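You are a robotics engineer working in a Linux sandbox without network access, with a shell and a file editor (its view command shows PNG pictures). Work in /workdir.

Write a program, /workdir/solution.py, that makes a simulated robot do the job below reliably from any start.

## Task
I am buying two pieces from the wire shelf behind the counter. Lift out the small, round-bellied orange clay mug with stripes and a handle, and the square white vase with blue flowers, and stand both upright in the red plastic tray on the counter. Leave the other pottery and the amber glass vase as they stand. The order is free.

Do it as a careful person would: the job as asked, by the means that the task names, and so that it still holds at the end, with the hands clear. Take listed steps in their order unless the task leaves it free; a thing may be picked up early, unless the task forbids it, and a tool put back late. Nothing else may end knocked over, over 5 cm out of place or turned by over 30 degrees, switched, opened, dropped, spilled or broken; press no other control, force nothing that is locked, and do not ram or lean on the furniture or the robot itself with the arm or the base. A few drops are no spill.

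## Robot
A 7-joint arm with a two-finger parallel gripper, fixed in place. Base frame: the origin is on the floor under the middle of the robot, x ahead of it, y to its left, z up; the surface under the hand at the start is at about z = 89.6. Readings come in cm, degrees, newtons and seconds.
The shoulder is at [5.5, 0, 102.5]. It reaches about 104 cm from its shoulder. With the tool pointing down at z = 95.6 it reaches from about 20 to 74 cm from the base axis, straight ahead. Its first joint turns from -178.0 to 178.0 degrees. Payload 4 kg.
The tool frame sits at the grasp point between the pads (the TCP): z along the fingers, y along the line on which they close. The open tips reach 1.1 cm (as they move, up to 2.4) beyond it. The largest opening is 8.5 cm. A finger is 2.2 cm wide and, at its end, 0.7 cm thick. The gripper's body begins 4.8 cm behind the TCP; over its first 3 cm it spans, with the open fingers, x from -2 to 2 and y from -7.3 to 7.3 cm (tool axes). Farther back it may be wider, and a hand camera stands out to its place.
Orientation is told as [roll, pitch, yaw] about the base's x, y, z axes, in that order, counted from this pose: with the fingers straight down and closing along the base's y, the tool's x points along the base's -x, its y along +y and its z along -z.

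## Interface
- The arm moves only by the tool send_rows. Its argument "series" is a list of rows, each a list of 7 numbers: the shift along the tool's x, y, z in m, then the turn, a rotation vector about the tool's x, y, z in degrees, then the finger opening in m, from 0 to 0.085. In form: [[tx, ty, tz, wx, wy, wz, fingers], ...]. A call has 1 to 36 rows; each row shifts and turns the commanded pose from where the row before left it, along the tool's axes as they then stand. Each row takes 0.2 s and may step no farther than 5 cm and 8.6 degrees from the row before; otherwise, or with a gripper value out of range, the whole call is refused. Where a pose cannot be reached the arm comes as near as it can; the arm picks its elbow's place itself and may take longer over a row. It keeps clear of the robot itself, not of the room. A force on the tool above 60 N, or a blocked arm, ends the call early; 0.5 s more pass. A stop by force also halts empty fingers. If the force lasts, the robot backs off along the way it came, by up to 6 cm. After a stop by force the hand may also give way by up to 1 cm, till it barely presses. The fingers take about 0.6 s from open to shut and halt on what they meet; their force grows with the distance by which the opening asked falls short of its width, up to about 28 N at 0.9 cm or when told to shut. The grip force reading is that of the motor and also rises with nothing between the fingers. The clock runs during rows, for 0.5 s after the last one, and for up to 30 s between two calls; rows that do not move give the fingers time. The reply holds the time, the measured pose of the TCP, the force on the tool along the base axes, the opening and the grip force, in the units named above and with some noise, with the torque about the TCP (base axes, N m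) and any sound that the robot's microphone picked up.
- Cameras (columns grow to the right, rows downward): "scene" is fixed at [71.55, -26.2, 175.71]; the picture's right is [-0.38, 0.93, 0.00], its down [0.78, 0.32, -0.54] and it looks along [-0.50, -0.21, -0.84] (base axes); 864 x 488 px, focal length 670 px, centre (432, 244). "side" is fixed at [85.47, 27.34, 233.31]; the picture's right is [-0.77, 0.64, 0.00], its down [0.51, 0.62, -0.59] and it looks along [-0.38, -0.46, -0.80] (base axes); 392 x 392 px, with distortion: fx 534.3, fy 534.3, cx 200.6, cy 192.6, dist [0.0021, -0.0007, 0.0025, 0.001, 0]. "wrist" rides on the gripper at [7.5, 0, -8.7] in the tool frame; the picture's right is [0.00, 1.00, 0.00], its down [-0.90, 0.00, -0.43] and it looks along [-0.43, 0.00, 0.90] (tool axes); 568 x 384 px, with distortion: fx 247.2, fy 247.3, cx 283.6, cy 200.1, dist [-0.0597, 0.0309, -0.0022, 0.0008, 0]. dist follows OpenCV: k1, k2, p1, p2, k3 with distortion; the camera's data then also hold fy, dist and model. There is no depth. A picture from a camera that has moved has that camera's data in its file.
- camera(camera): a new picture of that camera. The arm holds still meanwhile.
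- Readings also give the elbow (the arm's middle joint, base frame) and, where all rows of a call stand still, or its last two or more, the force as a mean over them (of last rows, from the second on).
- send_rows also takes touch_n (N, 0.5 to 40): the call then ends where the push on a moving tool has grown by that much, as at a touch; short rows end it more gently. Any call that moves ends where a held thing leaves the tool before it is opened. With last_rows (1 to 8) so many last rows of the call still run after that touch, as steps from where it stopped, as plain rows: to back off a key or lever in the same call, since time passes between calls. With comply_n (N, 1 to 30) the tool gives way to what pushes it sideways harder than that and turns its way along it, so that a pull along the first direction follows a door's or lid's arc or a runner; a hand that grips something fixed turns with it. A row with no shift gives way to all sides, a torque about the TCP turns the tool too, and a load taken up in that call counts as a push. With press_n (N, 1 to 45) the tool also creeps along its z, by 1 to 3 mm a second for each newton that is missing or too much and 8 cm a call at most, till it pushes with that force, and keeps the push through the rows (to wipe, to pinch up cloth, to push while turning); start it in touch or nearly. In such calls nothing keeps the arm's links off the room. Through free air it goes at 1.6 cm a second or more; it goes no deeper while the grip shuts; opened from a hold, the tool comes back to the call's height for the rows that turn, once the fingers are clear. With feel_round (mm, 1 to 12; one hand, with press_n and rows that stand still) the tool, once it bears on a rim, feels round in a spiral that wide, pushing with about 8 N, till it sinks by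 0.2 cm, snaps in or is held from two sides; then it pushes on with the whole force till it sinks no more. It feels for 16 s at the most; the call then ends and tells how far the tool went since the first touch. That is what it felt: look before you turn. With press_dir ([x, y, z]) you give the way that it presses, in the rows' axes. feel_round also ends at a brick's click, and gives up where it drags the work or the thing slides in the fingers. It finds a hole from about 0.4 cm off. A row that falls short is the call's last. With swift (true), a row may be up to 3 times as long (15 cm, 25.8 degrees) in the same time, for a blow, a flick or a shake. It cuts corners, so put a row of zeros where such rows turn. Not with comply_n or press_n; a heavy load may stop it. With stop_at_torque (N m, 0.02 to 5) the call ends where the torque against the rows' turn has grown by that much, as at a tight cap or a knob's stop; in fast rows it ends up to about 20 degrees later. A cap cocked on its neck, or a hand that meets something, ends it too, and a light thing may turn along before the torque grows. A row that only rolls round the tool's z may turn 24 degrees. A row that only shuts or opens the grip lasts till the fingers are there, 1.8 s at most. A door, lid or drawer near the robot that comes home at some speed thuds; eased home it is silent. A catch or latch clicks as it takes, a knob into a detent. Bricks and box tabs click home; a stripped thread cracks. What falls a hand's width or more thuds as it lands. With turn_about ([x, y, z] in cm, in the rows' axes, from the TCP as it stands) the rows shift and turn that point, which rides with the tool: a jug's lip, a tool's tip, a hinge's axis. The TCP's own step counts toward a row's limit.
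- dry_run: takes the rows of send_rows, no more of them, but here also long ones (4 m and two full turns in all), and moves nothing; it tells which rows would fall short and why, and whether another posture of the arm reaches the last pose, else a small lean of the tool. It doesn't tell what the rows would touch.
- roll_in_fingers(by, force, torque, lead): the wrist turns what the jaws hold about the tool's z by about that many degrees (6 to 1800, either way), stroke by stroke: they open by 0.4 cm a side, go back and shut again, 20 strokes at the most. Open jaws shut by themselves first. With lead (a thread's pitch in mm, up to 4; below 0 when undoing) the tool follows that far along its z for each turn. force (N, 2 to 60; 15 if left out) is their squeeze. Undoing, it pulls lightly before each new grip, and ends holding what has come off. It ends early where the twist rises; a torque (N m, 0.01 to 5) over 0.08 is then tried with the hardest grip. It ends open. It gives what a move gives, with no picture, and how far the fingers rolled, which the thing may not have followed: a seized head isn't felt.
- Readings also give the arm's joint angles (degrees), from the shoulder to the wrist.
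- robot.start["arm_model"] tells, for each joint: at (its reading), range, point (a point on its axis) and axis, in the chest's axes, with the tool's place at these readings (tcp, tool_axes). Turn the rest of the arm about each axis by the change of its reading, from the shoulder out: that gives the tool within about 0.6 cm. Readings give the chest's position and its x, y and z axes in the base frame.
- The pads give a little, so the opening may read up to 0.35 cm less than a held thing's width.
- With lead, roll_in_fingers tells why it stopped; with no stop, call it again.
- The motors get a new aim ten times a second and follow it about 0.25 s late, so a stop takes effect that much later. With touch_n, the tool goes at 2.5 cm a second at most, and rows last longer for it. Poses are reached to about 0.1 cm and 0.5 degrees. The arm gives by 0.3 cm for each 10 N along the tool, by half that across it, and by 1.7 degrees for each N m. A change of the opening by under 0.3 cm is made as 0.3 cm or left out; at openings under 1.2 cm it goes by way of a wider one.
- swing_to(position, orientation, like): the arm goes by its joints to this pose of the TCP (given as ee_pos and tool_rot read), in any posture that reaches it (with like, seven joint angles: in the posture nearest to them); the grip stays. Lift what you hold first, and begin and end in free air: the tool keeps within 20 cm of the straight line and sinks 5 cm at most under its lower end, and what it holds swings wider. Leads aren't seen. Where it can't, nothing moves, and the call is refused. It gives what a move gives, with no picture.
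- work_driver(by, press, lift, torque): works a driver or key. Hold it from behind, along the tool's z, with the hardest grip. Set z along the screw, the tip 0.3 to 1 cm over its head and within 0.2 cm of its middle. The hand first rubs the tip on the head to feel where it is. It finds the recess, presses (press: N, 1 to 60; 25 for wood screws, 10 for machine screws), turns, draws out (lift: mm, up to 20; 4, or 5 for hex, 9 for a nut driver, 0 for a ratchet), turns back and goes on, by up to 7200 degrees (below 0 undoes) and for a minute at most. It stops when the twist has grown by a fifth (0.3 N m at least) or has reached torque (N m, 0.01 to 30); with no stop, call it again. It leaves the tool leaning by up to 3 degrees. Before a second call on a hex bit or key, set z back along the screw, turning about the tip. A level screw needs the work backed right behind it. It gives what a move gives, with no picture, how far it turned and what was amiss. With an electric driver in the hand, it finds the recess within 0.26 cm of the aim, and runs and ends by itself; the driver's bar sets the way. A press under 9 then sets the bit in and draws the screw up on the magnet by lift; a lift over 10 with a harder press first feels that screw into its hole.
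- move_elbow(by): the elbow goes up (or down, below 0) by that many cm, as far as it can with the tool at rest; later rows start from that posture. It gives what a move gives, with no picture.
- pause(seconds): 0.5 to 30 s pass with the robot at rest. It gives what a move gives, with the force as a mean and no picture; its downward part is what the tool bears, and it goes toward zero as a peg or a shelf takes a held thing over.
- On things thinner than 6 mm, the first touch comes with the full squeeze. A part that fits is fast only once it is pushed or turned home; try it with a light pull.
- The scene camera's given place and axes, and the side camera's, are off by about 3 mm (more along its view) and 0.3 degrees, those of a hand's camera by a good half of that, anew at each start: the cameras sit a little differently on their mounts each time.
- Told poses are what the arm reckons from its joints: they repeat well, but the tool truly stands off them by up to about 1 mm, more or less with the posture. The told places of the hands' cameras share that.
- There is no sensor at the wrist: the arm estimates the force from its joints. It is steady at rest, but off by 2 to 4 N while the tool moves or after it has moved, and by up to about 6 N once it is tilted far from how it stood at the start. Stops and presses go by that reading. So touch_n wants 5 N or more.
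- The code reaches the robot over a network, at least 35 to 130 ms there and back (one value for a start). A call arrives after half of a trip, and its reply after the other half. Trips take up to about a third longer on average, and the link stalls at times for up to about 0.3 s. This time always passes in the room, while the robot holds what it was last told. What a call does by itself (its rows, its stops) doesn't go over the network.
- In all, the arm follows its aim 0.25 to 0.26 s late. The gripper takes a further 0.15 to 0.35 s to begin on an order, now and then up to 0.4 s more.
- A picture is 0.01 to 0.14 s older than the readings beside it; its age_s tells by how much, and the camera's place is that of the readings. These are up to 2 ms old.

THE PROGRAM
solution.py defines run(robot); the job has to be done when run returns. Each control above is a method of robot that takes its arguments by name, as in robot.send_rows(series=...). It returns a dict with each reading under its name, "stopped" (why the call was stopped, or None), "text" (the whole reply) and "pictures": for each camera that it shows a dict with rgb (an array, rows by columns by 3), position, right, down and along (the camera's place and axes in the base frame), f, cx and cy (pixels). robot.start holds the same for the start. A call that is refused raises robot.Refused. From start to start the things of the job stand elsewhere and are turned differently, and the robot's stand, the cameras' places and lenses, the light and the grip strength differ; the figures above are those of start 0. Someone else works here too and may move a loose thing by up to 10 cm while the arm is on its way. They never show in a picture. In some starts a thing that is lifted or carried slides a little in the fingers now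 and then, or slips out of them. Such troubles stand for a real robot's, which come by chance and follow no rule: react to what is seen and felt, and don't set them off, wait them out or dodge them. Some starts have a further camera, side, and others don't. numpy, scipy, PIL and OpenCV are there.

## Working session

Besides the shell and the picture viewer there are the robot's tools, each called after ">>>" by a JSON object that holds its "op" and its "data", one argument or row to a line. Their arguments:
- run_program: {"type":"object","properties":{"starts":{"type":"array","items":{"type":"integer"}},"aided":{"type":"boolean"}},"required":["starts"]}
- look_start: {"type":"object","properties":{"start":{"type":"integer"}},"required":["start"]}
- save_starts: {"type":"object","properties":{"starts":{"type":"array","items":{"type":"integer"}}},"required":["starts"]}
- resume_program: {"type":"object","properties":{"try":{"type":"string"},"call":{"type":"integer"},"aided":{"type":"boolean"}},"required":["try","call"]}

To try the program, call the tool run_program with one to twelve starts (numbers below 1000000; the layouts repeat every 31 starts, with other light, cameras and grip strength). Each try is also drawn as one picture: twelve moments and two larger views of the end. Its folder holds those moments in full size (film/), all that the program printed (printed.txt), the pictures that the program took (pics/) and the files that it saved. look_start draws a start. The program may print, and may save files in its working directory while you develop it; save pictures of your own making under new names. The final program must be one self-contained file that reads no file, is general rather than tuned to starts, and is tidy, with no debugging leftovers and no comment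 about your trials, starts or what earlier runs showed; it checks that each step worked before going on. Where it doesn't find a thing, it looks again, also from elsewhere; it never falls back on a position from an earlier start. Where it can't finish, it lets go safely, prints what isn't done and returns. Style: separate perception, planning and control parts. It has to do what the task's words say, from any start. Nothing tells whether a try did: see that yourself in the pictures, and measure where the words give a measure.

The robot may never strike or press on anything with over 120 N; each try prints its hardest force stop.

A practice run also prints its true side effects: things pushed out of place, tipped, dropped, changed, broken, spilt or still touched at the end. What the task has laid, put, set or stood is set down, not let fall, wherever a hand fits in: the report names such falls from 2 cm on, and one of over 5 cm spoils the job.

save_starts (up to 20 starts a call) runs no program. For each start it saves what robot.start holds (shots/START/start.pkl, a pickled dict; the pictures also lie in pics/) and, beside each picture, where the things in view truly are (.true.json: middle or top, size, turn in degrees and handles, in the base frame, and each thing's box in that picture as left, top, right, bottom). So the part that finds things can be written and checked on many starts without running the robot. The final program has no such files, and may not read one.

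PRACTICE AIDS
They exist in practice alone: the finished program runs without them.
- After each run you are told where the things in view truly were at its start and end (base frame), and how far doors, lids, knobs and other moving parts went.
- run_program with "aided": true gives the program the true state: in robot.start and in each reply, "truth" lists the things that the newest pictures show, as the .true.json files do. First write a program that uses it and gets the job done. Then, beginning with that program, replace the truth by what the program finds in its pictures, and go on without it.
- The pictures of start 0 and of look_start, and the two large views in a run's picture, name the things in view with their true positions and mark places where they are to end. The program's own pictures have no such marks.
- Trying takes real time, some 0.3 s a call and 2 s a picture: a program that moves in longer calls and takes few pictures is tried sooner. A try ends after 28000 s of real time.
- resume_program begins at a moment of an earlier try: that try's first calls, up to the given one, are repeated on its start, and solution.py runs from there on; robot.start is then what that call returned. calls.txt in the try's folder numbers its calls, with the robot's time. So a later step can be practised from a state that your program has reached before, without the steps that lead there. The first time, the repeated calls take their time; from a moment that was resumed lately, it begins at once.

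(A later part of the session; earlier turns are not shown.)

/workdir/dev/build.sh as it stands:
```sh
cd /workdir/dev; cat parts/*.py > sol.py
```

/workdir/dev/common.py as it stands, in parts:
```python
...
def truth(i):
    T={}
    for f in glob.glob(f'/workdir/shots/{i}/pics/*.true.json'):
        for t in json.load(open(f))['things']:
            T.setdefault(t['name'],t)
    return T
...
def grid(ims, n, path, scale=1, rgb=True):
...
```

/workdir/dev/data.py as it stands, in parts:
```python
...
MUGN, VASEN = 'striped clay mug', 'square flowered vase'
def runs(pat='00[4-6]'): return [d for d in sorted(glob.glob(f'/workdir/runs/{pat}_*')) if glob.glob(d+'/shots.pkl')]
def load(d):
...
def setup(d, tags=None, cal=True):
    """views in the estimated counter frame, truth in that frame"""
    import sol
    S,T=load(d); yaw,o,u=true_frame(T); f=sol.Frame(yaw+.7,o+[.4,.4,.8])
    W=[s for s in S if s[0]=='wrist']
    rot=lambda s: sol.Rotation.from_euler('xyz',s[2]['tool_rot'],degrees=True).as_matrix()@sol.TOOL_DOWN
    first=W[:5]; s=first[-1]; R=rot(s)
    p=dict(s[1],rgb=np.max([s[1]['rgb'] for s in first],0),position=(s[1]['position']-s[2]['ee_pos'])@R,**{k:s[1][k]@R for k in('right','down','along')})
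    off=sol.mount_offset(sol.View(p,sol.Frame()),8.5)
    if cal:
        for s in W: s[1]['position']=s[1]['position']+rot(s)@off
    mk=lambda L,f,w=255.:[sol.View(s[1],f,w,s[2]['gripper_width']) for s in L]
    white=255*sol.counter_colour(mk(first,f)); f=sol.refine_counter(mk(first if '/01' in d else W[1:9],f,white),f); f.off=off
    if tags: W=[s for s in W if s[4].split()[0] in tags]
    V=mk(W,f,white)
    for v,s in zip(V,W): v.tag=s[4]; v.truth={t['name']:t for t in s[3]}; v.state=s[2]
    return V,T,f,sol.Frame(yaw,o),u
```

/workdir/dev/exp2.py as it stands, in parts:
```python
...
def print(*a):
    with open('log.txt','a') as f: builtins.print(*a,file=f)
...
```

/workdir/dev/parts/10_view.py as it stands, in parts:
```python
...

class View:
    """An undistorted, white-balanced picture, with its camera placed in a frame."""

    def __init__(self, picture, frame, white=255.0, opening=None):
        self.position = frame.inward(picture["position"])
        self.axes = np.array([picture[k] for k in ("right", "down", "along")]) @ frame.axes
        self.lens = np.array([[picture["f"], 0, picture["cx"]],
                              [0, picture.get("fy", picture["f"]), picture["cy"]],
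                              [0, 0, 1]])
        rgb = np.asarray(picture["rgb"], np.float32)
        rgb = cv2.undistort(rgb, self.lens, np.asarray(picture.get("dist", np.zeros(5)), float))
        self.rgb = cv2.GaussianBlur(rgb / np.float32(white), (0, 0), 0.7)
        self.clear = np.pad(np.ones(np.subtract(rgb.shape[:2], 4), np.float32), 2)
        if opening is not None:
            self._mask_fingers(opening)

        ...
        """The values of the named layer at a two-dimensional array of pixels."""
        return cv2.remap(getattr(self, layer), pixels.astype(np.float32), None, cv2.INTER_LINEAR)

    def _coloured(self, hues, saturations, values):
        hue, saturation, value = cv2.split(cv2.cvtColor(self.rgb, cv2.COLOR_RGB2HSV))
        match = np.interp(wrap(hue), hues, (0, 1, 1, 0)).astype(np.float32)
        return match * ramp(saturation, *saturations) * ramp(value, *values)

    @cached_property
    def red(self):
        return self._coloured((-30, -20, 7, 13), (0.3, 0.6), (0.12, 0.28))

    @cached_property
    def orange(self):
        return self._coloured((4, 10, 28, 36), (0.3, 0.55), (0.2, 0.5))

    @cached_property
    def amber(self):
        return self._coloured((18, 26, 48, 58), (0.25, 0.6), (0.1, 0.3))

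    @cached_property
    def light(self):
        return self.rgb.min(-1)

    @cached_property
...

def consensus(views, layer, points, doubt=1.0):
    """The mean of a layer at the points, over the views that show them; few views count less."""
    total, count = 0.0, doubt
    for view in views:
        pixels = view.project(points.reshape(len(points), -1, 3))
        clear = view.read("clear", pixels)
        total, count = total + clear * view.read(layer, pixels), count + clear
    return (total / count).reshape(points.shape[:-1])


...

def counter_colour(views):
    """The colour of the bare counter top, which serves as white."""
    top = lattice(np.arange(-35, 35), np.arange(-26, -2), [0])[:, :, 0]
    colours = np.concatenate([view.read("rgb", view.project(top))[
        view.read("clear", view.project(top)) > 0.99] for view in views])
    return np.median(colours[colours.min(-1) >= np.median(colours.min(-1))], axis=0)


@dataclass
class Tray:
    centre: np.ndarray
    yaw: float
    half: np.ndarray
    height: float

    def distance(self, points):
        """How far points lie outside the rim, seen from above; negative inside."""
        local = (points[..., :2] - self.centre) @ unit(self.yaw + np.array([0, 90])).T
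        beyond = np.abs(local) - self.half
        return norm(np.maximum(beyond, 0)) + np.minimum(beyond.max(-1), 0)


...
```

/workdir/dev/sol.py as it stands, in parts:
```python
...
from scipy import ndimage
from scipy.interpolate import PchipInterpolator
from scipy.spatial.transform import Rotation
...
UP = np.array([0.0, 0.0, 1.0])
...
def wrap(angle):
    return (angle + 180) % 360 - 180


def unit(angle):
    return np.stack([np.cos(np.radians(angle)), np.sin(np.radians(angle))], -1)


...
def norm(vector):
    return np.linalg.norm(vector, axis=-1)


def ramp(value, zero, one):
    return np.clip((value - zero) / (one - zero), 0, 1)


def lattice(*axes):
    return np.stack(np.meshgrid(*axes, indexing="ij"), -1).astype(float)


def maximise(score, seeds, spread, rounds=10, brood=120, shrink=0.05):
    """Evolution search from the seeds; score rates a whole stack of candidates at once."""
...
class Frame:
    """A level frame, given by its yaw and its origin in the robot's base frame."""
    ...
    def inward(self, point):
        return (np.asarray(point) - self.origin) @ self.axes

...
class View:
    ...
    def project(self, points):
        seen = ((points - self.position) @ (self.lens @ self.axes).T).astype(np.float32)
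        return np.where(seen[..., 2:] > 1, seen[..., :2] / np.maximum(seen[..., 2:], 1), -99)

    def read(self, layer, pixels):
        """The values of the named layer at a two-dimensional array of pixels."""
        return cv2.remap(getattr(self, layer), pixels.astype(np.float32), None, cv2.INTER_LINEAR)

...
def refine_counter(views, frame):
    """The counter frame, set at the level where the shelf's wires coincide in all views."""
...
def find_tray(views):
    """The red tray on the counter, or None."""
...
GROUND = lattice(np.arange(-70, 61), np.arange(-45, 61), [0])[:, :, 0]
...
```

View /workdir/dev/v/a.png

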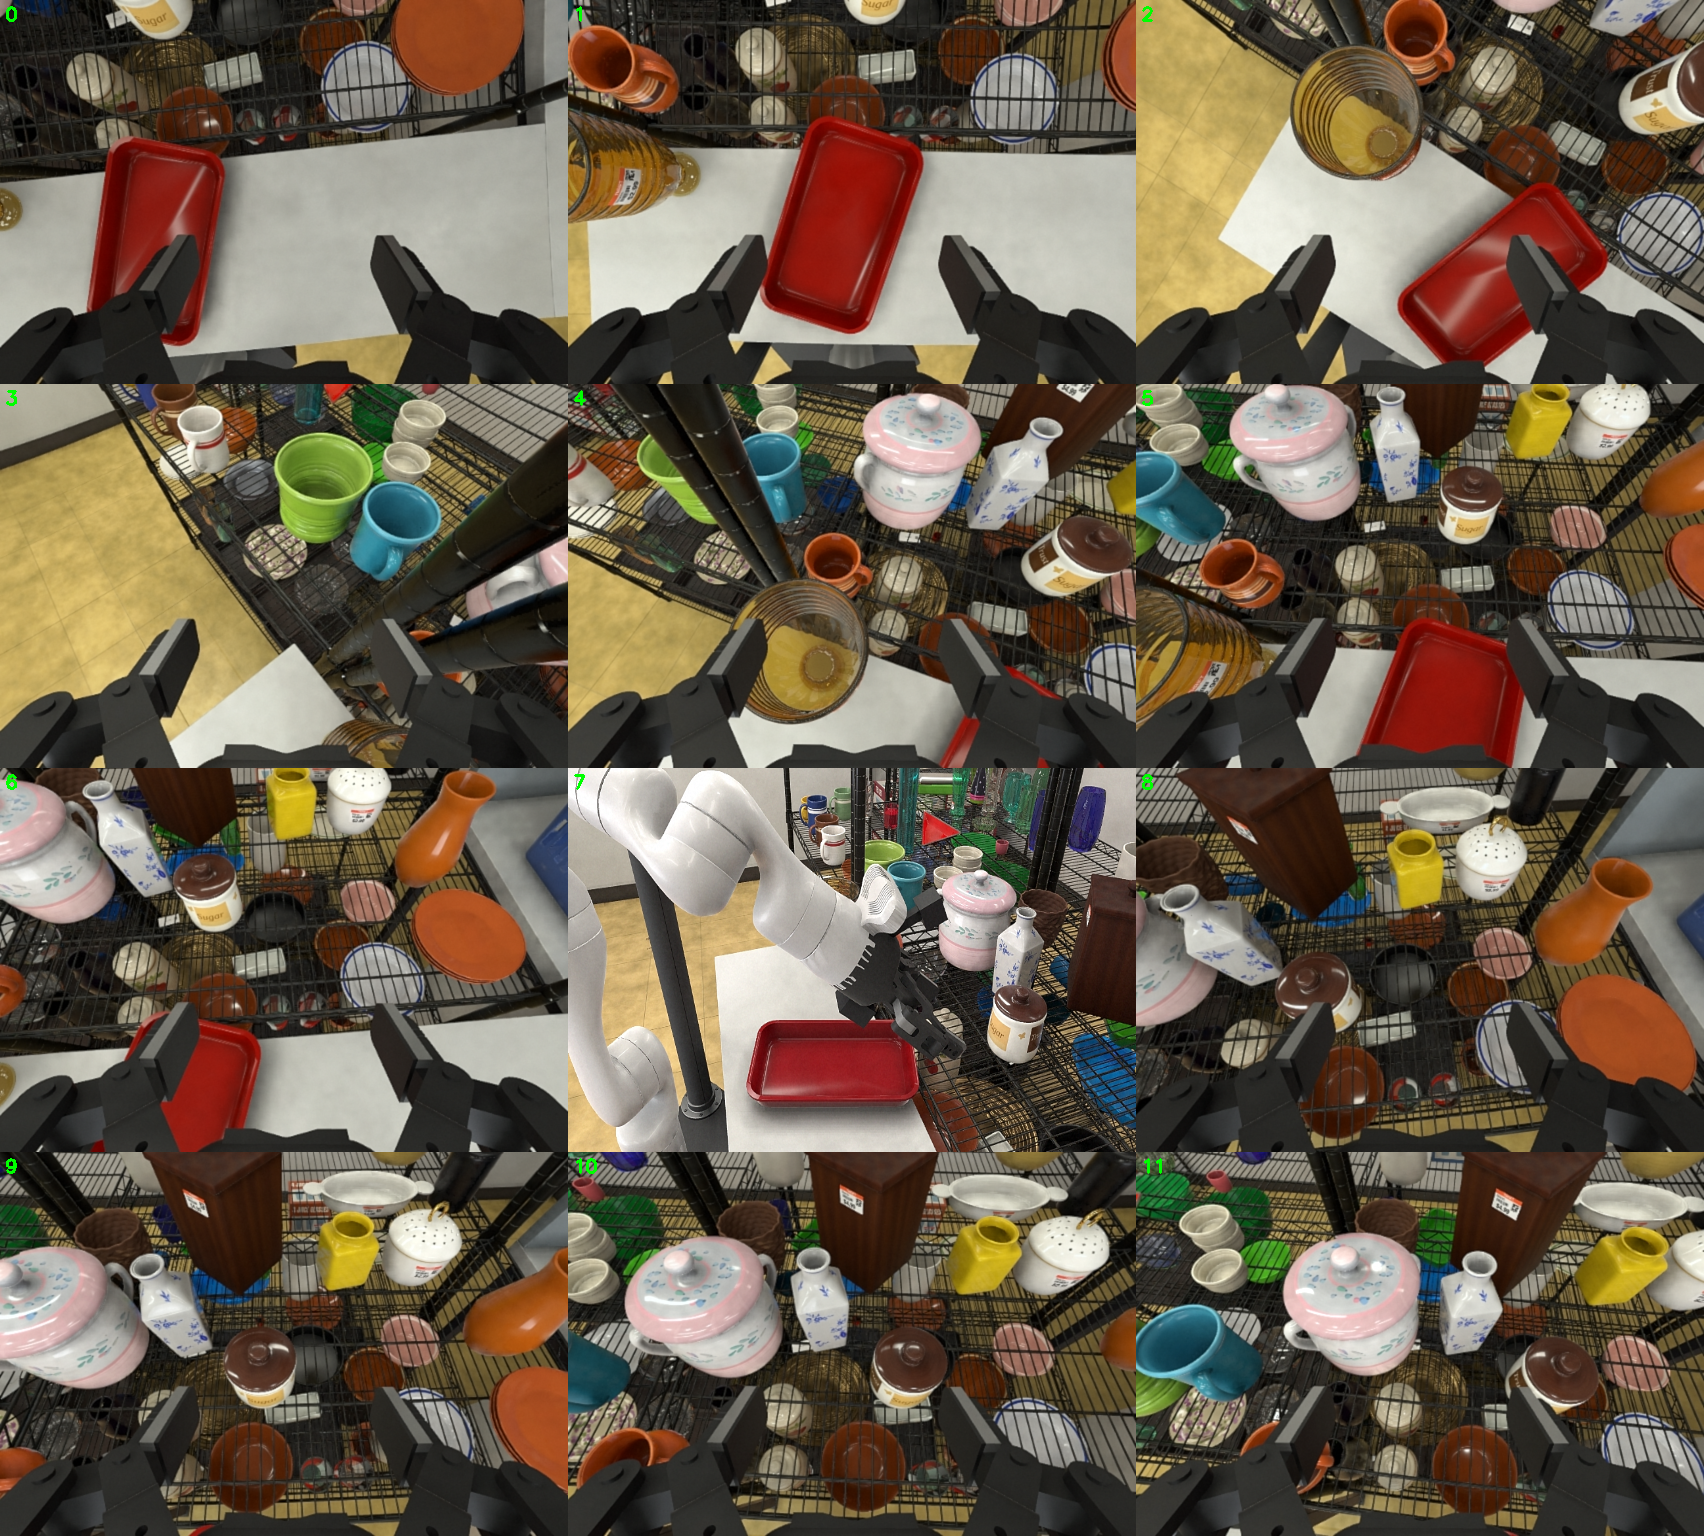

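```bash
cd /workdir/dev; python - <<'E'
import re
s=open('data.py').read()
s=s.replace("f=sol.refine_counter(mk(first if '/01' in d else W[1:9],f,white),f)","f=sol.refine_counter(mk([s for s in W if s[4] in('down','front')] if '/01' in d else W[1:9],f,white),f)")
open('data.py','w').write(s)
E
cat > t_tray.py <<'E'
from data import *
from sol import *
import time
for d in runs('01[01]')+runs('004'):
    t=time.time(); V,T,f,tf,u=setup(d); t1=time.time()-t
    V=[v for v in V if v.tag=='down'] or V[:3]
    t=time.time(); tr=find_tray(V); tt=V[0].truth.get('red tray',T['red tray'])
    print(d[-11:],'yaw %.2f'%wrap(f.yaw-tf.yaw),tf.inward(f.origin).round(2)[1:],f.off.round(2),'tray',(tr.centre-f.inward(tt.get('centre',tt.get('top')))[:2]).round(2),round(wrap(2*(tr.yaw+f.yaw-tt['yaw']))/2,1),(2*tr.half-tt['size'][:2]).round(2),round(tr.height,2),'%.1f %.1f'%(t1,time.time()-t))
print(tt)
E
python t_tray.py
```

```text
/010_start0 yaw -0.37 [-0.37 -0.05] [ 0.04 -0.06  0.2 ] tray [-0.04  0.36] -0.0 [3.29 3.41] 3.42 1.0 0.1
010_start19 yaw -0.11 [-0.2  -0.05] [ 0.25 -0.17  0.27] tray [0.16 0.41] 0.3 [3.42 3.43] 3.33 1.1 0.1
011_start13 yaw 0.45 [-0.42 -0.15] [ 0.45  0.11 -0.34] tray [-0.15  0.02] -0.0 [4.06 3.35] 2.76 1.2 0.1
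011_start14 yaw 0.25 [-0.42 -0.25] [-0.13 -0.02  0.42] tray [0.03 0.07] -0.3 [3.68 3.1 ] 2.7 1.2 0.1
011_start15 yaw 0.35 [-0.45 -0.15] [0.05 0.06 0.26] tray [-0.18  0.2 ] -0.5 [2.97 2.95] 3.21 1.1 0.1
/011_start2 yaw -0.04 [-0.51  0.15] [0.05 0.05 0.23] tray [0.14 0.12] -0.1 [3.21 3.14] 2.98 1.2 0.1
/011_start3 yaw -0.17 [-0.44 -0.15] [-0.07  0.25  0.39] tray [0.01 0.1 ] 0.1 [3.23 3.18] 2.92 1.3 0.1
011_start36 yaw 0.03 [-0.39 -0.15] [ 0.03 -0.06  0.27] tray [-0.18  0.22] 0.2 [3.13 3.02] 3.1 1.3 0.1
/011_start7 yaw 0.07 [-0.48  0.05] [0.14 0.11 0.28] tray [-0.13  0.03] 0.5 [3.12 3.08] 3.23 1.2 0.1
/011_start8 yaw -0.32 [-0.38 -0.15] [ 0.17 -0.06 -0.17] tray [-0.15  1.05] -0.8 [1.19 3.26] 2.85 1.2 0.1
/004_start0 yaw -0.39 [-0.39 -0.15] [ 0.   -0.05  0.21] tray [-0.17  0.29] 0.0 [3.49 3.59] 3.27 0.7 0.1
/004_start1 yaw 0.49 [-0.33 -0.35] [-0.01 -0.01  0.33] tray [-0.04 -0.07] 0.1 [3.08 3.3 ] 3.33 0.7 0.1
/004_start2 yaw -0.07 [-0.52  0.05] [ 0.02 -0.01  0.24] tray [ 0.13 -0.1 ] -0.3 [3.37 3.23] 3.07 0.7 0.1
/004_start4 yaw 0.10 [-0.54 -0.05] [0.04 0.05 0.03] tray [-0.04 -0.1 ] 0.5 [3.08 3.  ] 3.19 0.7 0.1
/004_start5 yaw -0.11 [-0.41  0.45] [ 0.53  0.2  -0.24] tray [0.54 0.05] -0.5 [3.78 3.68] 2.31 0.7 0.1
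/004_start6 yaw 0.26 [-0.3  -0.25] [0.17 0.04 0.16] tray [-0.02 -0.11] -0.1 [3.29 3.41] 2.26 0.7 0.1
{'name': 'red tray', 'top': [23.4, 14.7, 89.5], 'size': [25.8, 13.7], 'yaw': -72.0}
```

```bash
cd /workdir/dev; cat > t_lay.py <<'E'
from data import *
from sol import *
ims=[]
for d,i in (('011_start14',10),('011_start7',11),('010_start0',20),('011_start3',12)):
    V,T,f,tf,u=setup('/workdir/runs/'+d); v=V[i]
    ims+= [np.clip(v.rgb*200,0,255),np.dstack([v.orange,v.amber*.7,v.red])*255,np.dstack([v.white*.7,v.white*.7,np.clip(v.flowered*12,0,1)])*255]
grid(ims,3,'v/a.png')
E
python t_lay.py && echo ok
```

```text
ok
```

View /workdir/dev/v/a.png

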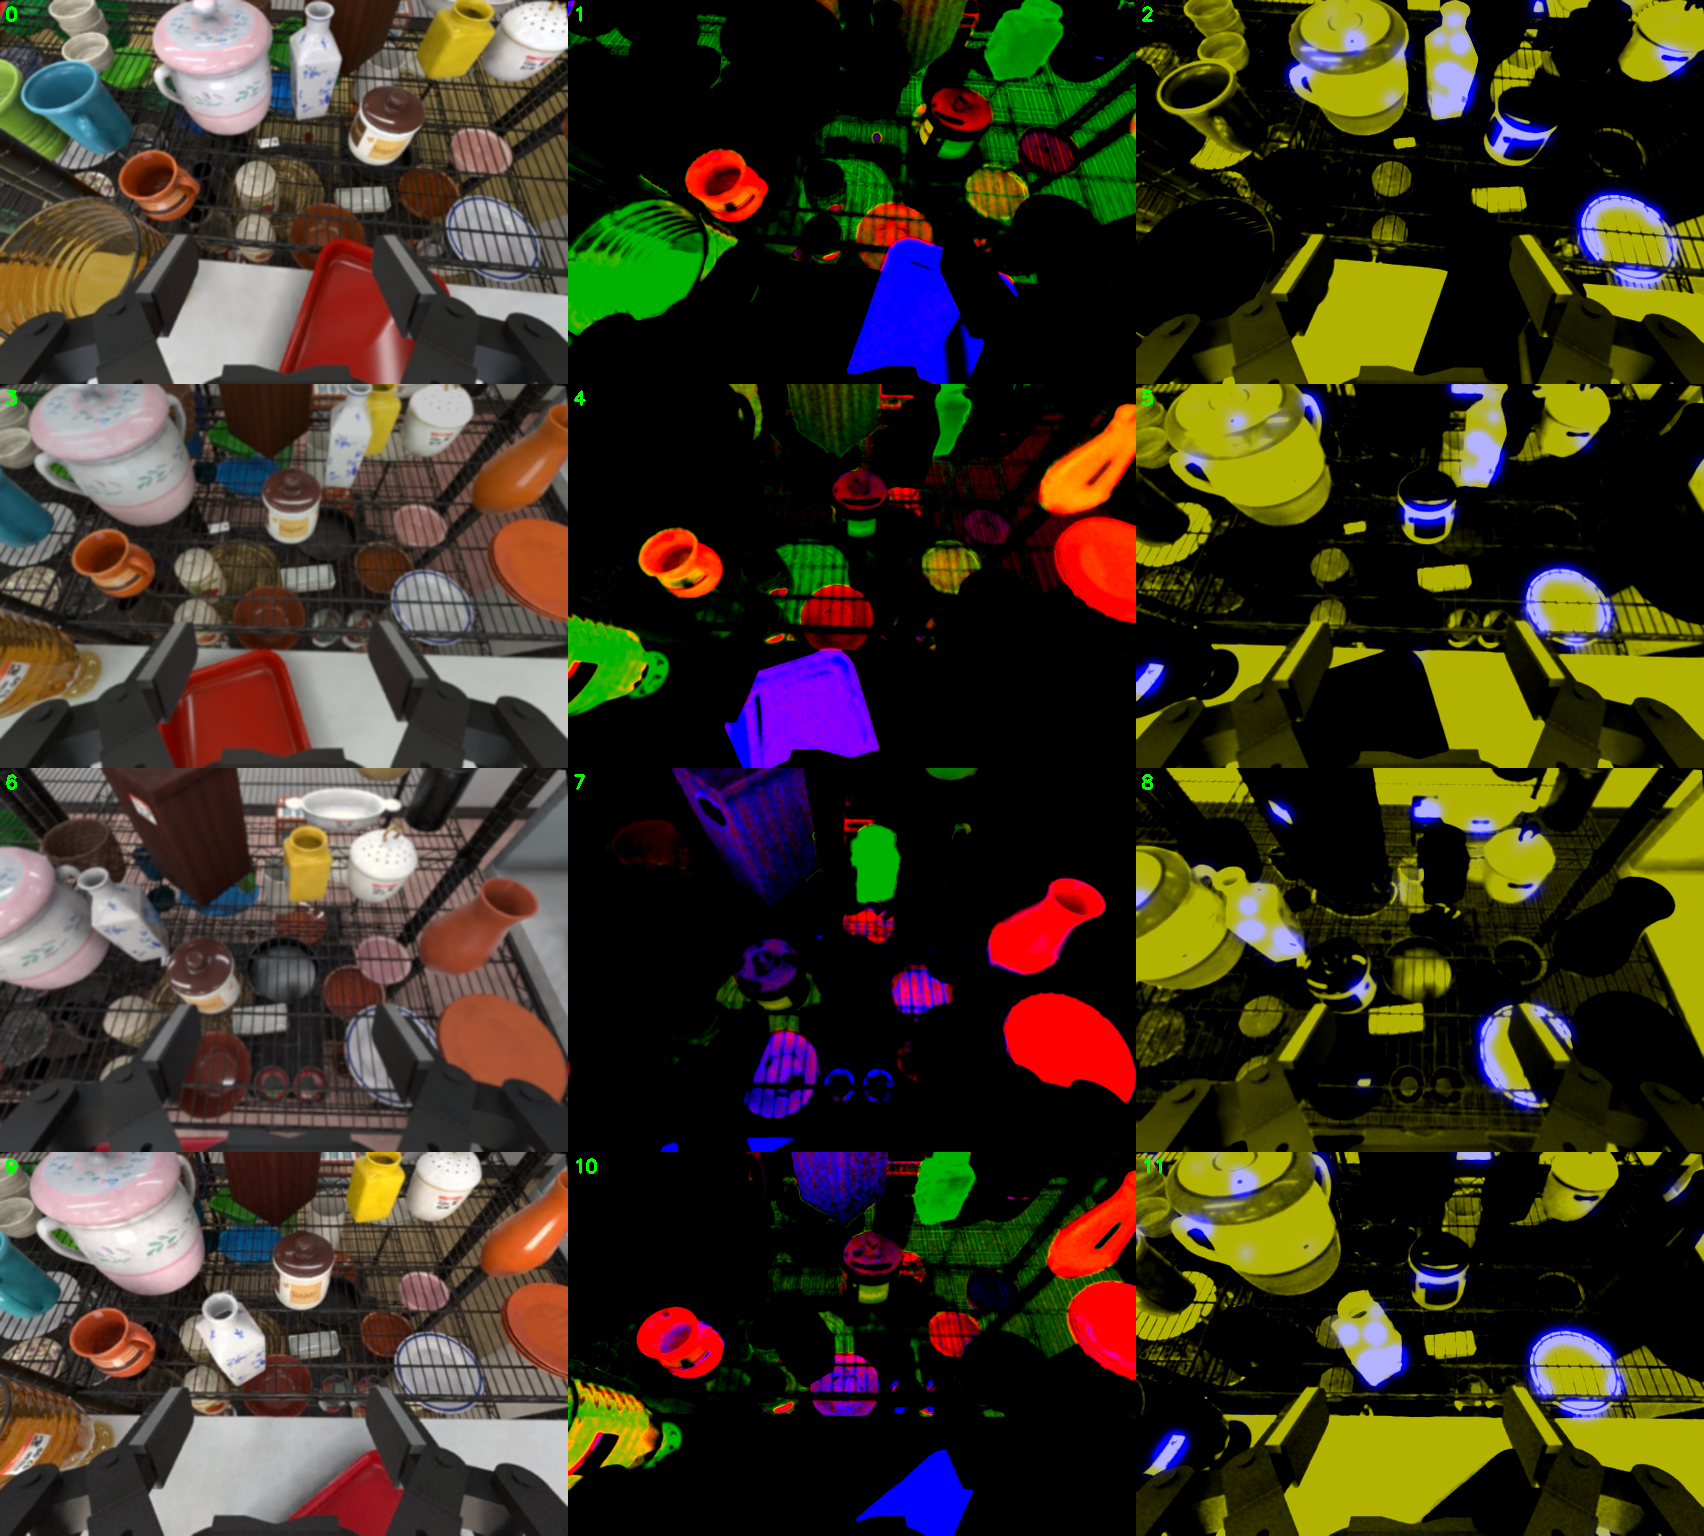

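```bash
cd /workdir/dev; cat > t_hue.py <<'E'
from data import *
from sol import *
seen=set()
for d in runs('01[01]')+runs('00[4-7]'):
    n=d.split('start')[1]
    if n in seen: continue
    seen.add(n)
    try: V,T,f,tf,u=setup(d,('down','front','deep','up','survey','left','home'))
    except Exception as e: print(n,e); continue
    V=V[:25] if '/01' in d else V[:10]
    def col(P):
        C=np.concatenate([v.read('rgb',v.project(P[None]))[0][v.read('clear',v.project(P[None]))[0]>.99] for v in V])
        h=cv2.cvtColor(C[None],cv2.COLOR_RGB2HSV)[0]; h[:,0]=wrap(h[:,0]); q=np.percentile(h,[25,50,75],0)
        return '%3d %3d %3d s%.2f v%.2f'%(*q[:,0],q[1,1],q[1,2])
    ring=lambda c,r,z: np.c_[c[:2]+r*unit(np.arange(0,360,10.)),np.full(36,z)]
    m=f.inward(T[MUGN]['centre']); m[:2]-=.85*unit(T[MUGN]['yaw']-f.yaw)
    print(n.rjust(2),'tray',col(ring(f.inward(T['red tray']['top']),5,.5)),'| mug',col(ring(m,3.5,8)),'| amber',col(ring(f.inward(T['amber glass vase']['centre']),2,11)),'| vase',col(ring(f.inward(T[VASEN]['centre']),2,9))[-11:])
E
python t_hue.py
```

```text
 0 tray  -6  -6  -6 s0.83 v0.69 | mug  13  14  15 s0.62 v0.79 | amber  25  29  34 s0.55 v0.71 | vase s0.02 v0.91
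19 tray   0   0   0 s0.81 v0.75 | mug  19  19  20 s0.72 v0.88 | amber  33  38  41 s0.59 v0.69 | vase s0.02 v0.81
13 tray   2   3   3 s0.83 v0.68 | mug  22  22  23 s0.74 v0.81 | amber  32  36  39 s0.55 v0.67 | vase s0.02 v0.98
14 tray   3   4   4 s0.88 v0.74 | mug  18  19  20 s0.69 v0.73 | amber  35  37  42 s0.67 v0.71 | vase s0.03 v0.99
15 tray  -3  -3  -3 s0.76 v0.77 | mug  17  18  19 s0.73 v0.82 | amber  29  35  38 s0.61 v0.74 | vase s0.01 v0.92
 2 tray   4   4   4 s0.78 v0.71 | mug  17  18  18 s0.65 v0.88 | amber  30  36  38 s0.57 v0.64 | vase s0.01 v0.77
 3 tray  -5  -5  -4 s0.81 v0.73 | mug  14  15  16 s0.69 v0.90 | amber  30  36  39 s0.67 v0.73 | vase s0.03 v1.11
36 tray  -4  -4  -4 s0.80 v0.73 | mug  21  22  23 s0.76 v0.88 | amber  29  33  37 s0.59 v0.79 | vase s0.04 v1.00
 7 tray   6   7   7 s0.90 v0.78 | mug  21  22  23 s0.71 v0.89 | amber  35  41  44 s0.68 v0.74 | vase s0.02 v0.99
 8 tray   0   0   0 s0.80 v0.72 | mug  22  23  25 s0.74 v0.78 | amber  33  41  43 s0.53 v0.65 | vase s0.06 v0.82
 1 tray   6   6   7 s0.93 v0.75 | mug  21  22  23 s0.86 v0.79 | amber  28  31  35 s0.63 v0.65 | vase s0.03 v0.89
 4 tray   6   6   7 s0.91 v0.68 | mug  20  20  21 s0.70 v0.98 | amber  29  32  39 s0.53 v0.65 | vase s0.01 v0.94
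 5 tray  -7  -7  -6 s0.75 v0.75 | mug  18  19  20 s0.78 v0.82 | amber  24  27  34 s0.58 v0.79 | vase s0.03 v0.96
 6 tray   7   8   8 s0.77 v0.73 | mug  23  24  24 s0.78 v0.88 | amber  33  36  43 s0.61 v0.79 | vase s0.02 v1.01
10 tray   2   3   3 s0.87 v0.64 | mug  18  19  20 s0.72 v0.78 | amber  26  29  30 s0.63 v0.64 | vase s0.04 v0.98
11 tray  -4  -3  -3 s0.76 v0.74 | mug  16  17  18 s0.62 v0.85 | amber  26  28  36 s0.51 v0.73 | vase s0.01 v1.06
12 tray  -1  -1   0 s0.78 v0.70 | mug  19  20  20 s0.68 v0.94 | amber  33  35  42 s0.71 v0.79 | vase s0.03 v0.97
16 tray   0   0   0 s0.79 v0.77 | mug  17  18  19 s0.56 v0.97 | amber  28  29  36 s0.55 v0.83 | vase s0.02 v1.01
 9 tray  -1  -1  -1 s0.71 v0.65 | mug  19  20  20 s0.65 v0.73 | amber  24  28  35 s0.57 v0.74 | vase s0.02 v0.87
32 tray  -9  -8  -8 s0.84 v0.75 | mug  13  14  16 s0.67 v0.89 | amber  26  30  37 s0.56 v0.71 | vase s0.03 v1.01
35 tray   5   5   5 s0.91 v0.70 | mug  21  21  22 s0.74 v0.85 | amber  29  31  39 s0.63 v0.69 | vase s0.02 v0.95
45 tray  -1  -1  -1 s0.87 v0.84 | mug  18  19  19 s0.74 v0.81 | amber  25  30  37 s0.62 v0.84 | vase s0.04 v0.89
46 tray   3   4   4 s0.87 v0.72 | mug  19  20  21 s0.72 v0.67 | amber  30  33  36 s0.55 v0.64 | vase s0.03 v0.90
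47 tray  -2  -1  -1 s0.84 v0.77 | mug  21  22  22 s0.81 v0.88 | amber  30  33  40 s0.63 v0.75 | vase s0.03 v0.92
```

```bash
cd /workdir/dev; python - <<'E'
s=open('parts/10_view.py').read()
s=s.replace('''class View:
    """An undistorted, white-balanced picture, with its camera placed in a frame."""

    def __init__(self, picture, frame, white=255.0, opening=None):
''','''@dataclass
class Palette:
    """How a camera renders the white of the counter top and the red of the tray."""
    white: tuple = (255.0, 255.0, 255.0)
    red_hue: float = 7.0


class View:
    """An undistorted, white-balanced picture, with its camera placed in a frame."""

    def __init__(self, picture, frame, palette, opening=None):
        self.red_hue = palette.red_hue
''').replace("np.float32(white)","np.float32(palette.white)")
s=s.replace("self._coloured((-30, -20, 7, 13), (0.3, 0.6), (0.12, 0.28))","self._coloured(self.red_hue + np.array([-28, -20, 3, 8]), (0.3, 0.6), (0.12, 0.28))")
s=s.replace("        return self._coloured((4, 10, 28, 36), (0.3, 0.55), (0.2, 0.5))","        reddest = max(self.red_hue + 3, 5)\n        return self._coloured((reddest, reddest + 5, 29, 36), (0.25, 0.5), (0.2, 0.55))")
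a=s.index('    @cached_property\n    def flowered'); b=s.index('def consensus')
s=s[:a]+'''    @cached_property
    def flowered(self):
        """How much blue pattern on a white ground there is around each pixel."""
        blue = ramp(self.rgb[..., 2] - self.rgb[..., :2].max(-1), 0.08, 0.16)
        ground = ramp(cv2.blur(self.white, (9, 9)), 0.6, 0.9)
        return ramp(cv2.GaussianBlur(blue * ground, (0, 0), 8), 0, 0.03)


'''+s[b:]
a=s.index('def counter_colour'); b=s.index('@dataclass\nclass Tray')
s=s[:a]+'''def find_palette(views):
    """The palette, from views of the counter that are not yet balanced."""
    top = lattice(np.arange(-35, 35), np.arange(-26, -2), [0])[:, :, 0]
    colours = np.concatenate([view.read("rgb", view.project(top))[
        view.read("clear", view.project(top)) > 0.99] for view in views])
    white = np.median(colours[colours.min(-1) >= np.median(colours.min(-1))], axis=0)
    hue, saturation, _ = cv2.cvtColor((colours / white)[None], cv2.COLOR_RGB2HSV)[0].T
    reds = wrap(hue)[(saturation > 0.6) & (np.abs(wrap(hue)) < 18)]
    return Palette(255 * white, np.median(reds) if len(reds) > 50 else 0.0)


'''+s[b:]
open('parts/10_view.py','w').write(s)
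s=open('data.py').read()
s=s.replace("sol.View(p,sol.Frame())","sol.View(p,sol.Frame(),sol.Palette())").replace("w=255.:","w=sol.Palette():").replace("255*sol.counter_colour","sol.find_palette")
s=s.replace("    if cal:","    off=off-BIAS\n    if cal:").replace("def runs","BIAS=np.array([0,0,0.])\ndef runs")
open('data.py','w').write(s)
E
cat > parts/30_pieces.py <<'E'
# ======================================================================================
# Perception: the pieces
# ======================================================================================

def lathe(profile):
    """Rings of points for a profile of (height, radius, squareness)."""
    height, radius, square = np.array(profile, float).T[..., None]
    around = unit(np.arange(0, 360, 7.5))
    reach = radius * (1 - square + square / np.abs(around).max(-1))
    return np.dstack([reach[..., None] * around, np.broadcast_to(height, reach.shape)])


def loop(line, thickness):
    """Clumps of points along a handle's line of (radius, height)."""
    ball = lathe([(np.sin(a), np.cos(a), 0) for a in np.linspace(-1.5, 1.5, 7)])[:, ::4]
    return np.array([ball.reshape(-1, 3) * thickness / 2 + (r, 0, z) for r, z in line])


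@dataclass(eq=False)
class Kind:
    """A kind of piece at its usual size, standing on the origin with any handle towards x."""
    name: str
    colour: str
    parts: list

    @cached_property
    def points(self):
        return np.concatenate([np.linspace(part[:-1], part[1:], 5).reshape(-1, 3) for part in self.parts])

    @cached_property
    def height(self):
        return self.points[:, 2].max()


MUG = Kind("mug", "orange", [
    lathe([(0, 2.7, 0), (1.2, 3.8, 0), (2.2, 4.22, 0), (3.2, 4.35, 0), (4.2, 4.22, 0), (5.2, 3.9, 0), (6.8, 3.3, 0), (7.8, 3.6, 0),
           (8.2, 3.8, 0), (8.4, 3.65, 0)]),
    loop([(3.4, 6.9), (4.5, 6.9), (5.3, 6.1), (5.5, 4.9), (5.1, 3.7), (4.2, 3.0)], 1.15)])
VASE = Kind("vase", "white", [
    lathe([(0, 3.0, 1), (11.8, 3.35, 1), (14.3, 1.55, 0), (16.0, 1.55, 0), (16.4, 1.85, 0), (16.8, 1.8, 0)])])
GLASS = Kind("amber vase", "amber", [
    lathe([(0, 3.0, 0), (1.5, 1.2, 0), (3, 2, 0), (6, 4.3, 0), (10, 5.1, 0), (18.5, 5.5, 0)])])


def attitudes(stances):
    """The axes of pieces whose stances are (x, y, z, spin, lean about x, lean about y, scale)."""
    lean = Rotation.from_rotvec(np.c_[stances[:, 4:6], 0 * stances[:, 0]], degrees=True)
    return (lean * Rotation.from_rotvec(stances[:, 3:4] * UP, degrees=True)).as_matrix()


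def stood(kind, stances, points):
    """Where points of a kind come to lie in each stance; a stance tells the place of the middle."""
    offsets = (points - kind.height / 2 * UP) @ attitudes(stances).swapaxes(1, 2)
    return stances[:, None, :3] + stances[:, None, 6:] * offsets


def resting(kind, stances, floor):
    """The stances, lowered or raised till they touch the floor."""
    lowest = stood(kind, stances, kind.parts[0][:, ::2].reshape(-1, 3))[..., 2].min(1)
    return stances + np.outer(floor - lowest, np.eye(7)[2])


def outline(kind, stance, view, count=60):
    """Points of a kind on its outline in a view, and their outward normals."""
    eye = (view.position - stance[:3]) @ attitudes(stance[None])[0] / stance[6]
    axes = Rotation.align_vectors([UP], [-eye])[0].as_matrix()
    eye = eye + kind.height / 2 * UP
    seen = (kind.points - eye) @ axes.T
    zoom = 140 / np.abs(seen[:, :2] / seen[:, 2:]).max()
    canvas = np.zeros((300, 300), np.uint8)
    for part in kind.parts:
        part = (part - eye) @ axes.T
        part = np.int32(16 * (part[..., :2] / part[..., 2:] * zoom + 150))
        for slab in np.concatenate([part[:-1], part[1:]], 1):
            cv2.fillConvexPoly(canvas, cv2.convexHull(slab), 1, shift=4)
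    line = max(cv2.findContours(canvas, cv2.RETR_EXTERNAL, cv2.CHAIN_APPROX_NONE)[0], key=len)[:, 0]
    picks = np.arange(count) * len(line) // count
    line, along = (ndimage.gaussian_filter1d((line - 150) / zoom, 3, 0, order, mode="wrap")[picks]
                   for order in (0, 1))
    depth = seen[cdist(line, seen[:, :2] / seen[:, 2:]).argmin(1), 2:]
    normals = np.c_[-along[:, 1], along[:, 0]] / norm(along)[:, None]
    return eye + np.c_[line * depth, depth] @ axes, normals @ axes[:2]


def likeness(kind, stances, views, outlines, margin):
    """For each stance, how well the outlines lie on borders of the kind's colour."""
    total, count = 0.0, 20.0
    for view, (points, normals) in zip(views, outlines):
        inner, outer = (view.project(stood(kind, stances, points + side * margin * normals))
                        for side in (-1, 1))
        clear = view.read("clear", inner) * view.read("clear", outer)
        own = view.read(kind.colour, inner)
        step = np.tanh(norm(view.read("rgb", inner) - view.read("rgb", outer)) / 0.6)
        total += (clear * (own - view.read(kind.colour, outer) + EDGE * step * own)).sum(1) / (1 + EDGE)
        count += clear[0].sum()
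    return total / count

EDGE = 1.0
def fit(kind, stance, views, margins, freedom, floor=None):
    """The stance near a given one that matches the views best, and how well."""
    def settle(stances):
        stances = np.c_[stances[:, :6], np.clip(stances[:, 6], 0.88, 1.12)]
        return stances if floor is None else resting(kind, stances, floor)

    for margin in margins:
        outlines = [outline(kind, stance, view) for view in views]
        stance, match = maximise(lambda stances: likeness(kind, settle(stances), views, outlines, margin),
                                 [stance], margin * np.array(freedom), rounds=8, brood=60, shrink=0.1)
        stance = settle(stance[None])[0]
    return stance, match


E
sed -i 's/^from scipy.interpolate import PchipInterpolator/from scipy.spatial.distance import cdist/' parts/00_head.py
sh build.sh
cat > ov.py <<'E'
from data import *
from sol import *
def true_stance(kind,t,f):
    c=f.inward(t['centre']); yaw=t['yaw']-f.yaw; h=t['foot_top_z'][1]-t['foot_top_z'][0] if 'foot_top_z' in t else t['size'][2]; sc=t['size'][2]/kind.height
    if kind is MUG: c[:2]-=.85*sc*unit(yaw)
    return np.r_[c,yaw,0,0,sc]
def crop(kind,st,v,size=280,col=(0,255,0)):
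    P,N=outline(kind,st,v,90); px=v.project(stood(kind,st[None],P))[0]
    c=(px.min(0)+px.max(0))/2; k=size/(1.25*np.ptp(px,axis=0).max())
    im=cv2.warpAffine(np.clip(v.rgb*200,0,255).astype(np.uint8),np.float32([[k,0,size/2-k*c[0]],[0,k,size/2-k*c[1]]]),(size,size),flags=cv2.INTER_CUBIC)
    for p in (px-c)*k+size/2: cv2.circle(im,(int(round(p[0])),int(round(p[1]))),1,col,-1)
    return im
if __name__=='__main__':
    V,T,f,tf,u=setup('/workdir/runs/011_start3'); ims=[]
    for kind,n,idx in ((MUG,MUGN,(3,4,8,11,13,24)),(VASE,VASEN,(2,8,10,12,14,15)),(GLASS,'amber glass vase',(1,2,3,4,8,9))):
        print(T[n])
        ims+=[crop(kind,true_stance(kind,T[n],f),V[i]) for i in idx]
    grid(ims,6,'v/a.png')
E
python ov.py
```

```text
{'name': 'striped clay mug', 'centre': [34.2, 54.0, 94.1], 'size': [10.4, 8.7, 8.4], 'yaw': -51.0, 'tilt': 0, 'foot_top_z': [89.9, 98.3]}Traceback (most recent call last):
  File "/workdir/dev/ov.py", line 17, in <module>
    ims+=[crop(kind,true_stance(kind,T[n],f),V[i]) for i in idx]
                                             ~^^^
IndexError: list index out of range
```

```bash
cd /workdir/dev; sed -i 's/13,24))/13,-1))/' ov.py; python ov.py
```

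```text
{'name': 'striped clay mug', 'centre': [34.2, 54.0, 94.1], 'size': [10.4, 8.7, 8.4], 'yaw': -51.0, 'tilt': 0, 'foot_top_z': [89.9, 98.3]}
{'name': 'square flowered vase', 'centre': [44.2, 39.1, 98.1], 'size': [6.5, 6.5, 16.4], 'yaw': 72.0, 'tilt': 0, 'foot_top_z': [89.9, 106.3]}
{'name': 'amber glass vase', 'centre': [21.4, 47.6, 98.5], 'size': [10.4, 10.4, 17.3], 'yaw': -51.0, 'tilt': 0, 'foot_top_z': [89.9, 107.2]}
```

View /workdir/dev/v/a.png

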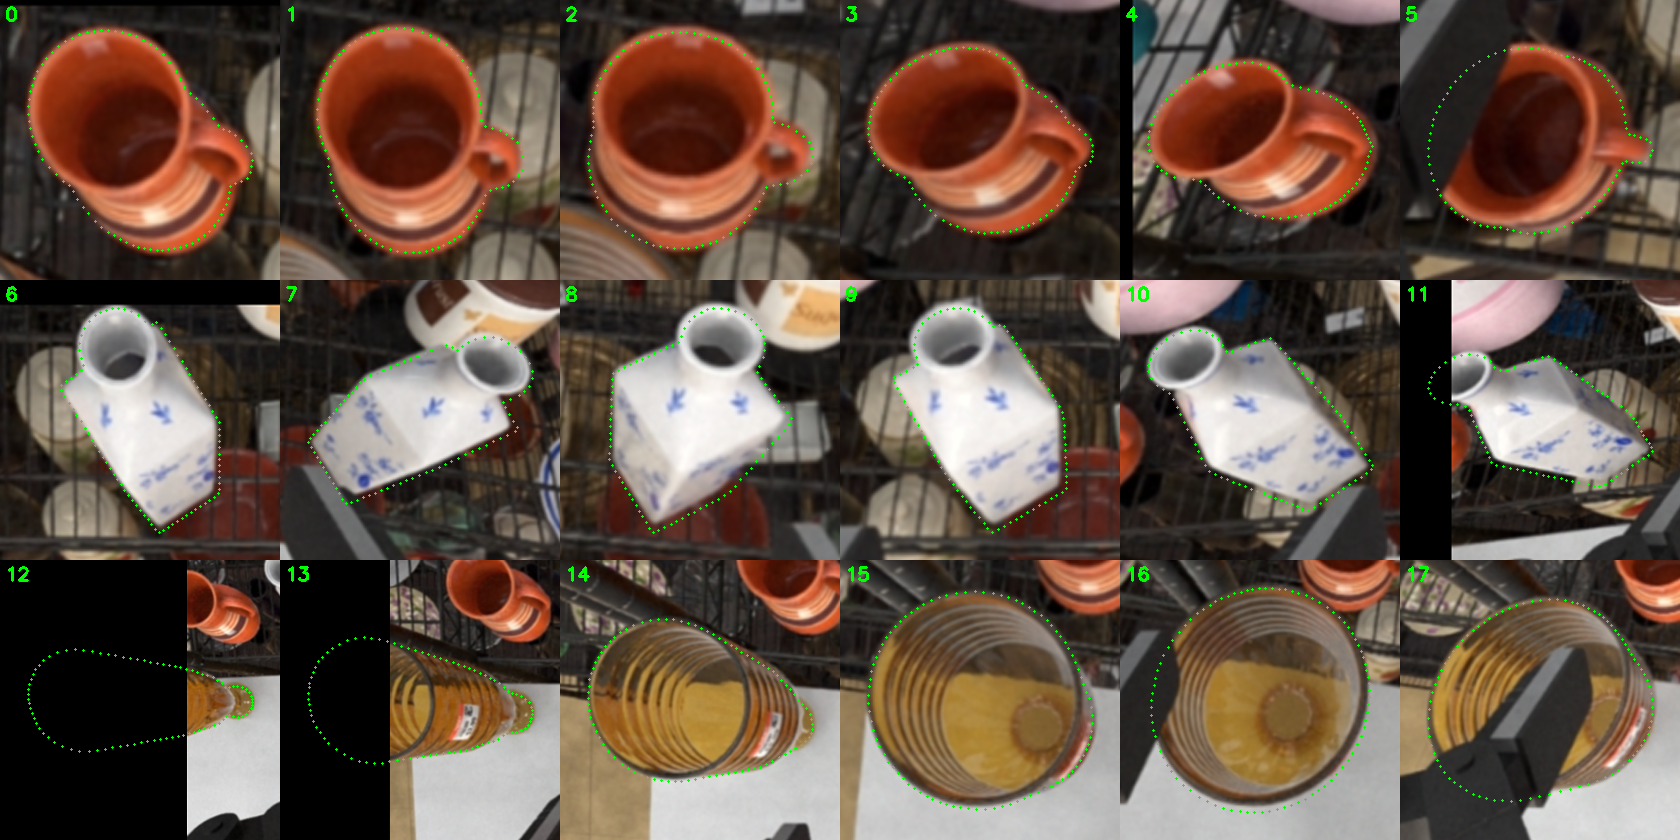

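```bash
cd /workdir/dev; python - <<'E'
s=open('parts/30_pieces.py').read()
s=s.replace('''    """Rings of points for a profile of (height, radius, squareness)."""
    height, radius, square = np.array(profile, float).T[..., None]
    around = unit(np.arange(0, 360, 7.5))
    reach = radius * (1 - square + square / np.abs(around).max(-1))
''','''    """Rings of points for a profile of (height, radius, power); power 2 is round, more is square."""
    height, radius, power = np.array(profile, float).T[..., None]
    around = unit(np.arange(0, 360, 7.5))
    reach = radius / (np.abs(around) ** power[..., None]).sum(-1) ** (1 / power)
''').replace("(np.sin(a), np.cos(a), 0)","(np.sin(a), np.cos(a), 2)")
a=s.index('MUG = Kind'); b=s.index('def attitudes')
s=s[:a]+'''MUG = Kind("mug", "orange", [
    lathe([(0, 2.7, 2), (1.2, 3.8, 2), (2.2, 4.22, 2), (3.2, 4.35, 2), (4.2, 4.22, 2), (5.2, 3.9, 2),
           (6.8, 3.3, 2), (7.8, 3.6, 2), (8.2, 3.8, 2), (8.4, 3.65, 2)]),
    loop([(3.4, 6.9), (4.5, 6.9), (5.3, 6.1), (5.5, 4.9), (5.1, 3.7), (4.2, 3.0)], 1.15)])
VASE = Kind("vase", "white", [
    lathe([(0, 3.0, 16), (11.8, 3.35, 16), (14.3, 1.55, 2), (16.0, 1.55, 2), (16.4, 1.85, 2),
           (16.8, 1.8, 2)])])
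GLASS = Kind("amber vase", "amber", [
    lathe([(0, 3.0, 2), (1.5, 1.2, 2), (3, 2, 2), (6, 4.3, 2), (10, 5.1, 2), (18.5, 5.5, 2)])])


'''+s[b:]
s+='''def likely_places(kind, views, ground, count):
    """The ground points over which the views agree best on a lone patch of the kind's colour."""
    levels = np.linspace(0.3, 0.8, 3) * kind.height
    votes = consensus(views, kind.colour, ground[:, :, None] + levels[:, None] * UP).mean(-1)
    if kind is VASE:
        votes = votes * consensus(views, "flowered", ground + 6 * UP)
    peaks = ndimage.gaussian_filter(votes, 1.5) - 0.8 * ndimage.gaussian_filter(votes, 5)
    found = (peaks == ndimage.maximum_filter(peaks, 7)) & (votes > 0.15)
    order = np.argsort(-peaks[found])[:count]
    return ground[found][order], peaks[found][order]


'''
open('parts/30_pieces.py','w').write(s)
E
sh build.sh
cat > t_coarse.py <<'E'
from ov import *
import time
def sets():
    seen=set()
    for d in runs('01[01]')+runs('00[4-7]'):
        n=d.split('start')[1]
        if n in seen: continue
        seen.add(n)
        V,T,f,tf,u=setup(d,('down','front','deep','up','survey','left','home'))
        V=V if '/01' in d else V[:10]
        yield n,V,T,f
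def stable(V,T,name):
    """views from after the last move of the thing"""
    last=[v.truth[name] for v in V if name in v.truth][-1]
    k=max([i for i,v in enumerate(V) if name in v.truth and norm(np.subtract(v.truth[name]['centre'],last['centre']))>.25],default=-1)
    return V[k+1:],last
KINDS=((MUG,MUGN),(VASE,VASEN),(GLASS,'amber glass vase'))
if __name__=='__main__':
  for n,V,T,f in sets():
    out=[]
    for kind,name in KINDS:
        W,t=stable(V,T,name); st=true_stance(kind,t,f); t0=time.time()
        P,s=likely_places(kind,W,GROUND,5); e=norm(P[:,:2]-st[:2]); k=e.argmin()
        out.append('%2d #%d e%.1f %s'%(len(W),k,e[k],s[:3].round(2)))
    print(n.rjust(2),' | '.join(out),'%.2f'%(time.time()-t0))
E
python t_coarse.py
```

```text
 0 27 #3 e2.3 [0.52 0.46 0.45] | 27 #0 e3.1 [0.46 0.27 0.11] | 27 #1 e5.2 [0.48 0.38] 0.12
19 23 #1 e2.9 [0.46 0.44 0.41] | 23 #0 e0.7 [0.48 0.18 0.07] | 23 #0 e0.5 [0.44 0.24 0.22] 0.10
13 24 #0 e3.2 [0.48 0.42 0.42] | 24 #0 e2.2 [0.55 0.11 0.08] | 24 #1 e2.1 [0.48 0.4  0.2 ] 0.10
14 24 #0 e2.9 [0.49 0.46 0.4 ] | 24 #0 e1.7 [0.58 0.17 0.08] | 24 #0 e0.7 [0.44 0.37 0.36] 0.10
15 26 #0 e2.7 [0.48 0.46 0.42] | 26 #0 e2.2 [0.56 0.07] | 26 #1 e1.5 [0.47 0.46 0.08] 0.10
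 2 24 #0 e3.0 [0.47 0.47 0.41] | 24 #0 e1.0 [0.34 0.08] | 24 #1 e1.4 [0.48 0.44 0.09] 0.10
 3 24 #0 e2.8 [0.48 0.45 0.41] | 24 #0 e0.0 [0.45 0.15 0.09] | 24 #0 e0.4 [0.49 0.39 0.14] 0.10
36 25 #1 e2.8 [0.45 0.43 0.42] | 25 #0 e1.5 [0.51 0.16 0.13] | 25 #0 e1.9 [0.45 0.41 0.17] 0.10
 7 26 #3 e3.4 [0.49 0.44 0.42] | 26 #0 e2.1 [0.56 0.13 0.11] | 26 #0 e0.2 [0.46 0.42 0.26] 0.12
 8 24 #4 e3.0 [0.45 0.41 0.4 ] | 24 #0 e3.9 [0.25] | 24 #0 e1.1 [0.4  0.19 0.18] 0.10
 1 10 #0 e2.3 [0.46 0.44 0.41] | 10 #0 e0.6 [0.49 0.18 0.18] | 10 #1 e1.5 [0.45 0.36 0.28] 0.04
 4 10 #1 e2.9 [0.45 0.44 0.41] | 10 #0 e1.1 [0.48 0.14 0.1 ] | 10 #1 e2.1 [0.43 0.29 0.29] 0.04
 5 10 #0 e2.3 [0.44 0.44 0.41] | 10 #0 e1.5 [0.45 0.13 0.13] | 10 #1 e1.6 [0.47 0.34 0.29] 0.05
 6 10 #0 e2.6 [0.46 0.45 0.42] | 10 #0 e2.9 [0.48 0.18 0.18] | 10 #0 e2.2 [0.35 0.35 0.33] 0.05
10 10 #0 e2.3 [0.51 0.42 0.41] | 10 #0 e1.0 [0.46 0.14 0.12] | 10 #0 e1.9 [0.36 0.33 0.15] 0.05
11 10 #0 e3.0 [0.49 0.44 0.38] | 10 #0 e2.1 [0.36 0.1  0.09] | 10 #1 e5.7 [0.47 0.3  0.29] 0.06
12 10 #0 e3.1 [0.53 0.44 0.42] | 10 #0 e0.7 [0.47 0.13 0.12] | 10 #1 e2.8 [0.45 0.35 0.3 ] 0.06
16 10 #0 e3.1 [0.5  0.44 0.41] | 10 #0 e0.9 [0.47 0.22 0.15] | 10 #1 e1.3 [0.47 0.31 0.15] 0.05
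 9 10 #0 e3.3 [0.48 0.44 0.42] | 10 #0 e0.1 [0.47 0.15 0.12] | 10 #1 e1.5 [0.48 0.32 0.18] 0.05
32 10 #1 e2.0 [0.43 0.42 0.4 ] | 10 #0 e0.7 [0.5  0.09 0.09] | 10 #1 e2.4 [0.44 0.33 0.09] 0.05
35 10 #1 e2.8 [0.45 0.43 0.41] | 10 #0 e1.7 [0.49 0.13 0.11] | 10 #1 e2.2 [0.34 0.34 0.3 ] 0.06
45 10 #0 e2.9 [0.49 0.4  0.38] | 10 #0 e0.7 [0.49 0.13 0.12] | 10 #1 e1.5 [0.46 0.34 0.33] 0.05
46 10 #0 e2.4 [0.5  0.41 0.41] | 10 #0 e2.1 [0.45 0.16 0.1 ] | 10 #1 e1.7 [0.41 0.29 0.25] 0.05
47 10 #0 e2.4 [0.51 0.43 0.42] | 10 #0 e0.6 [0.49 0.17 0.13] | 10 #1 e1.4 [0.48 0.36 0.3 ] 0.05
```

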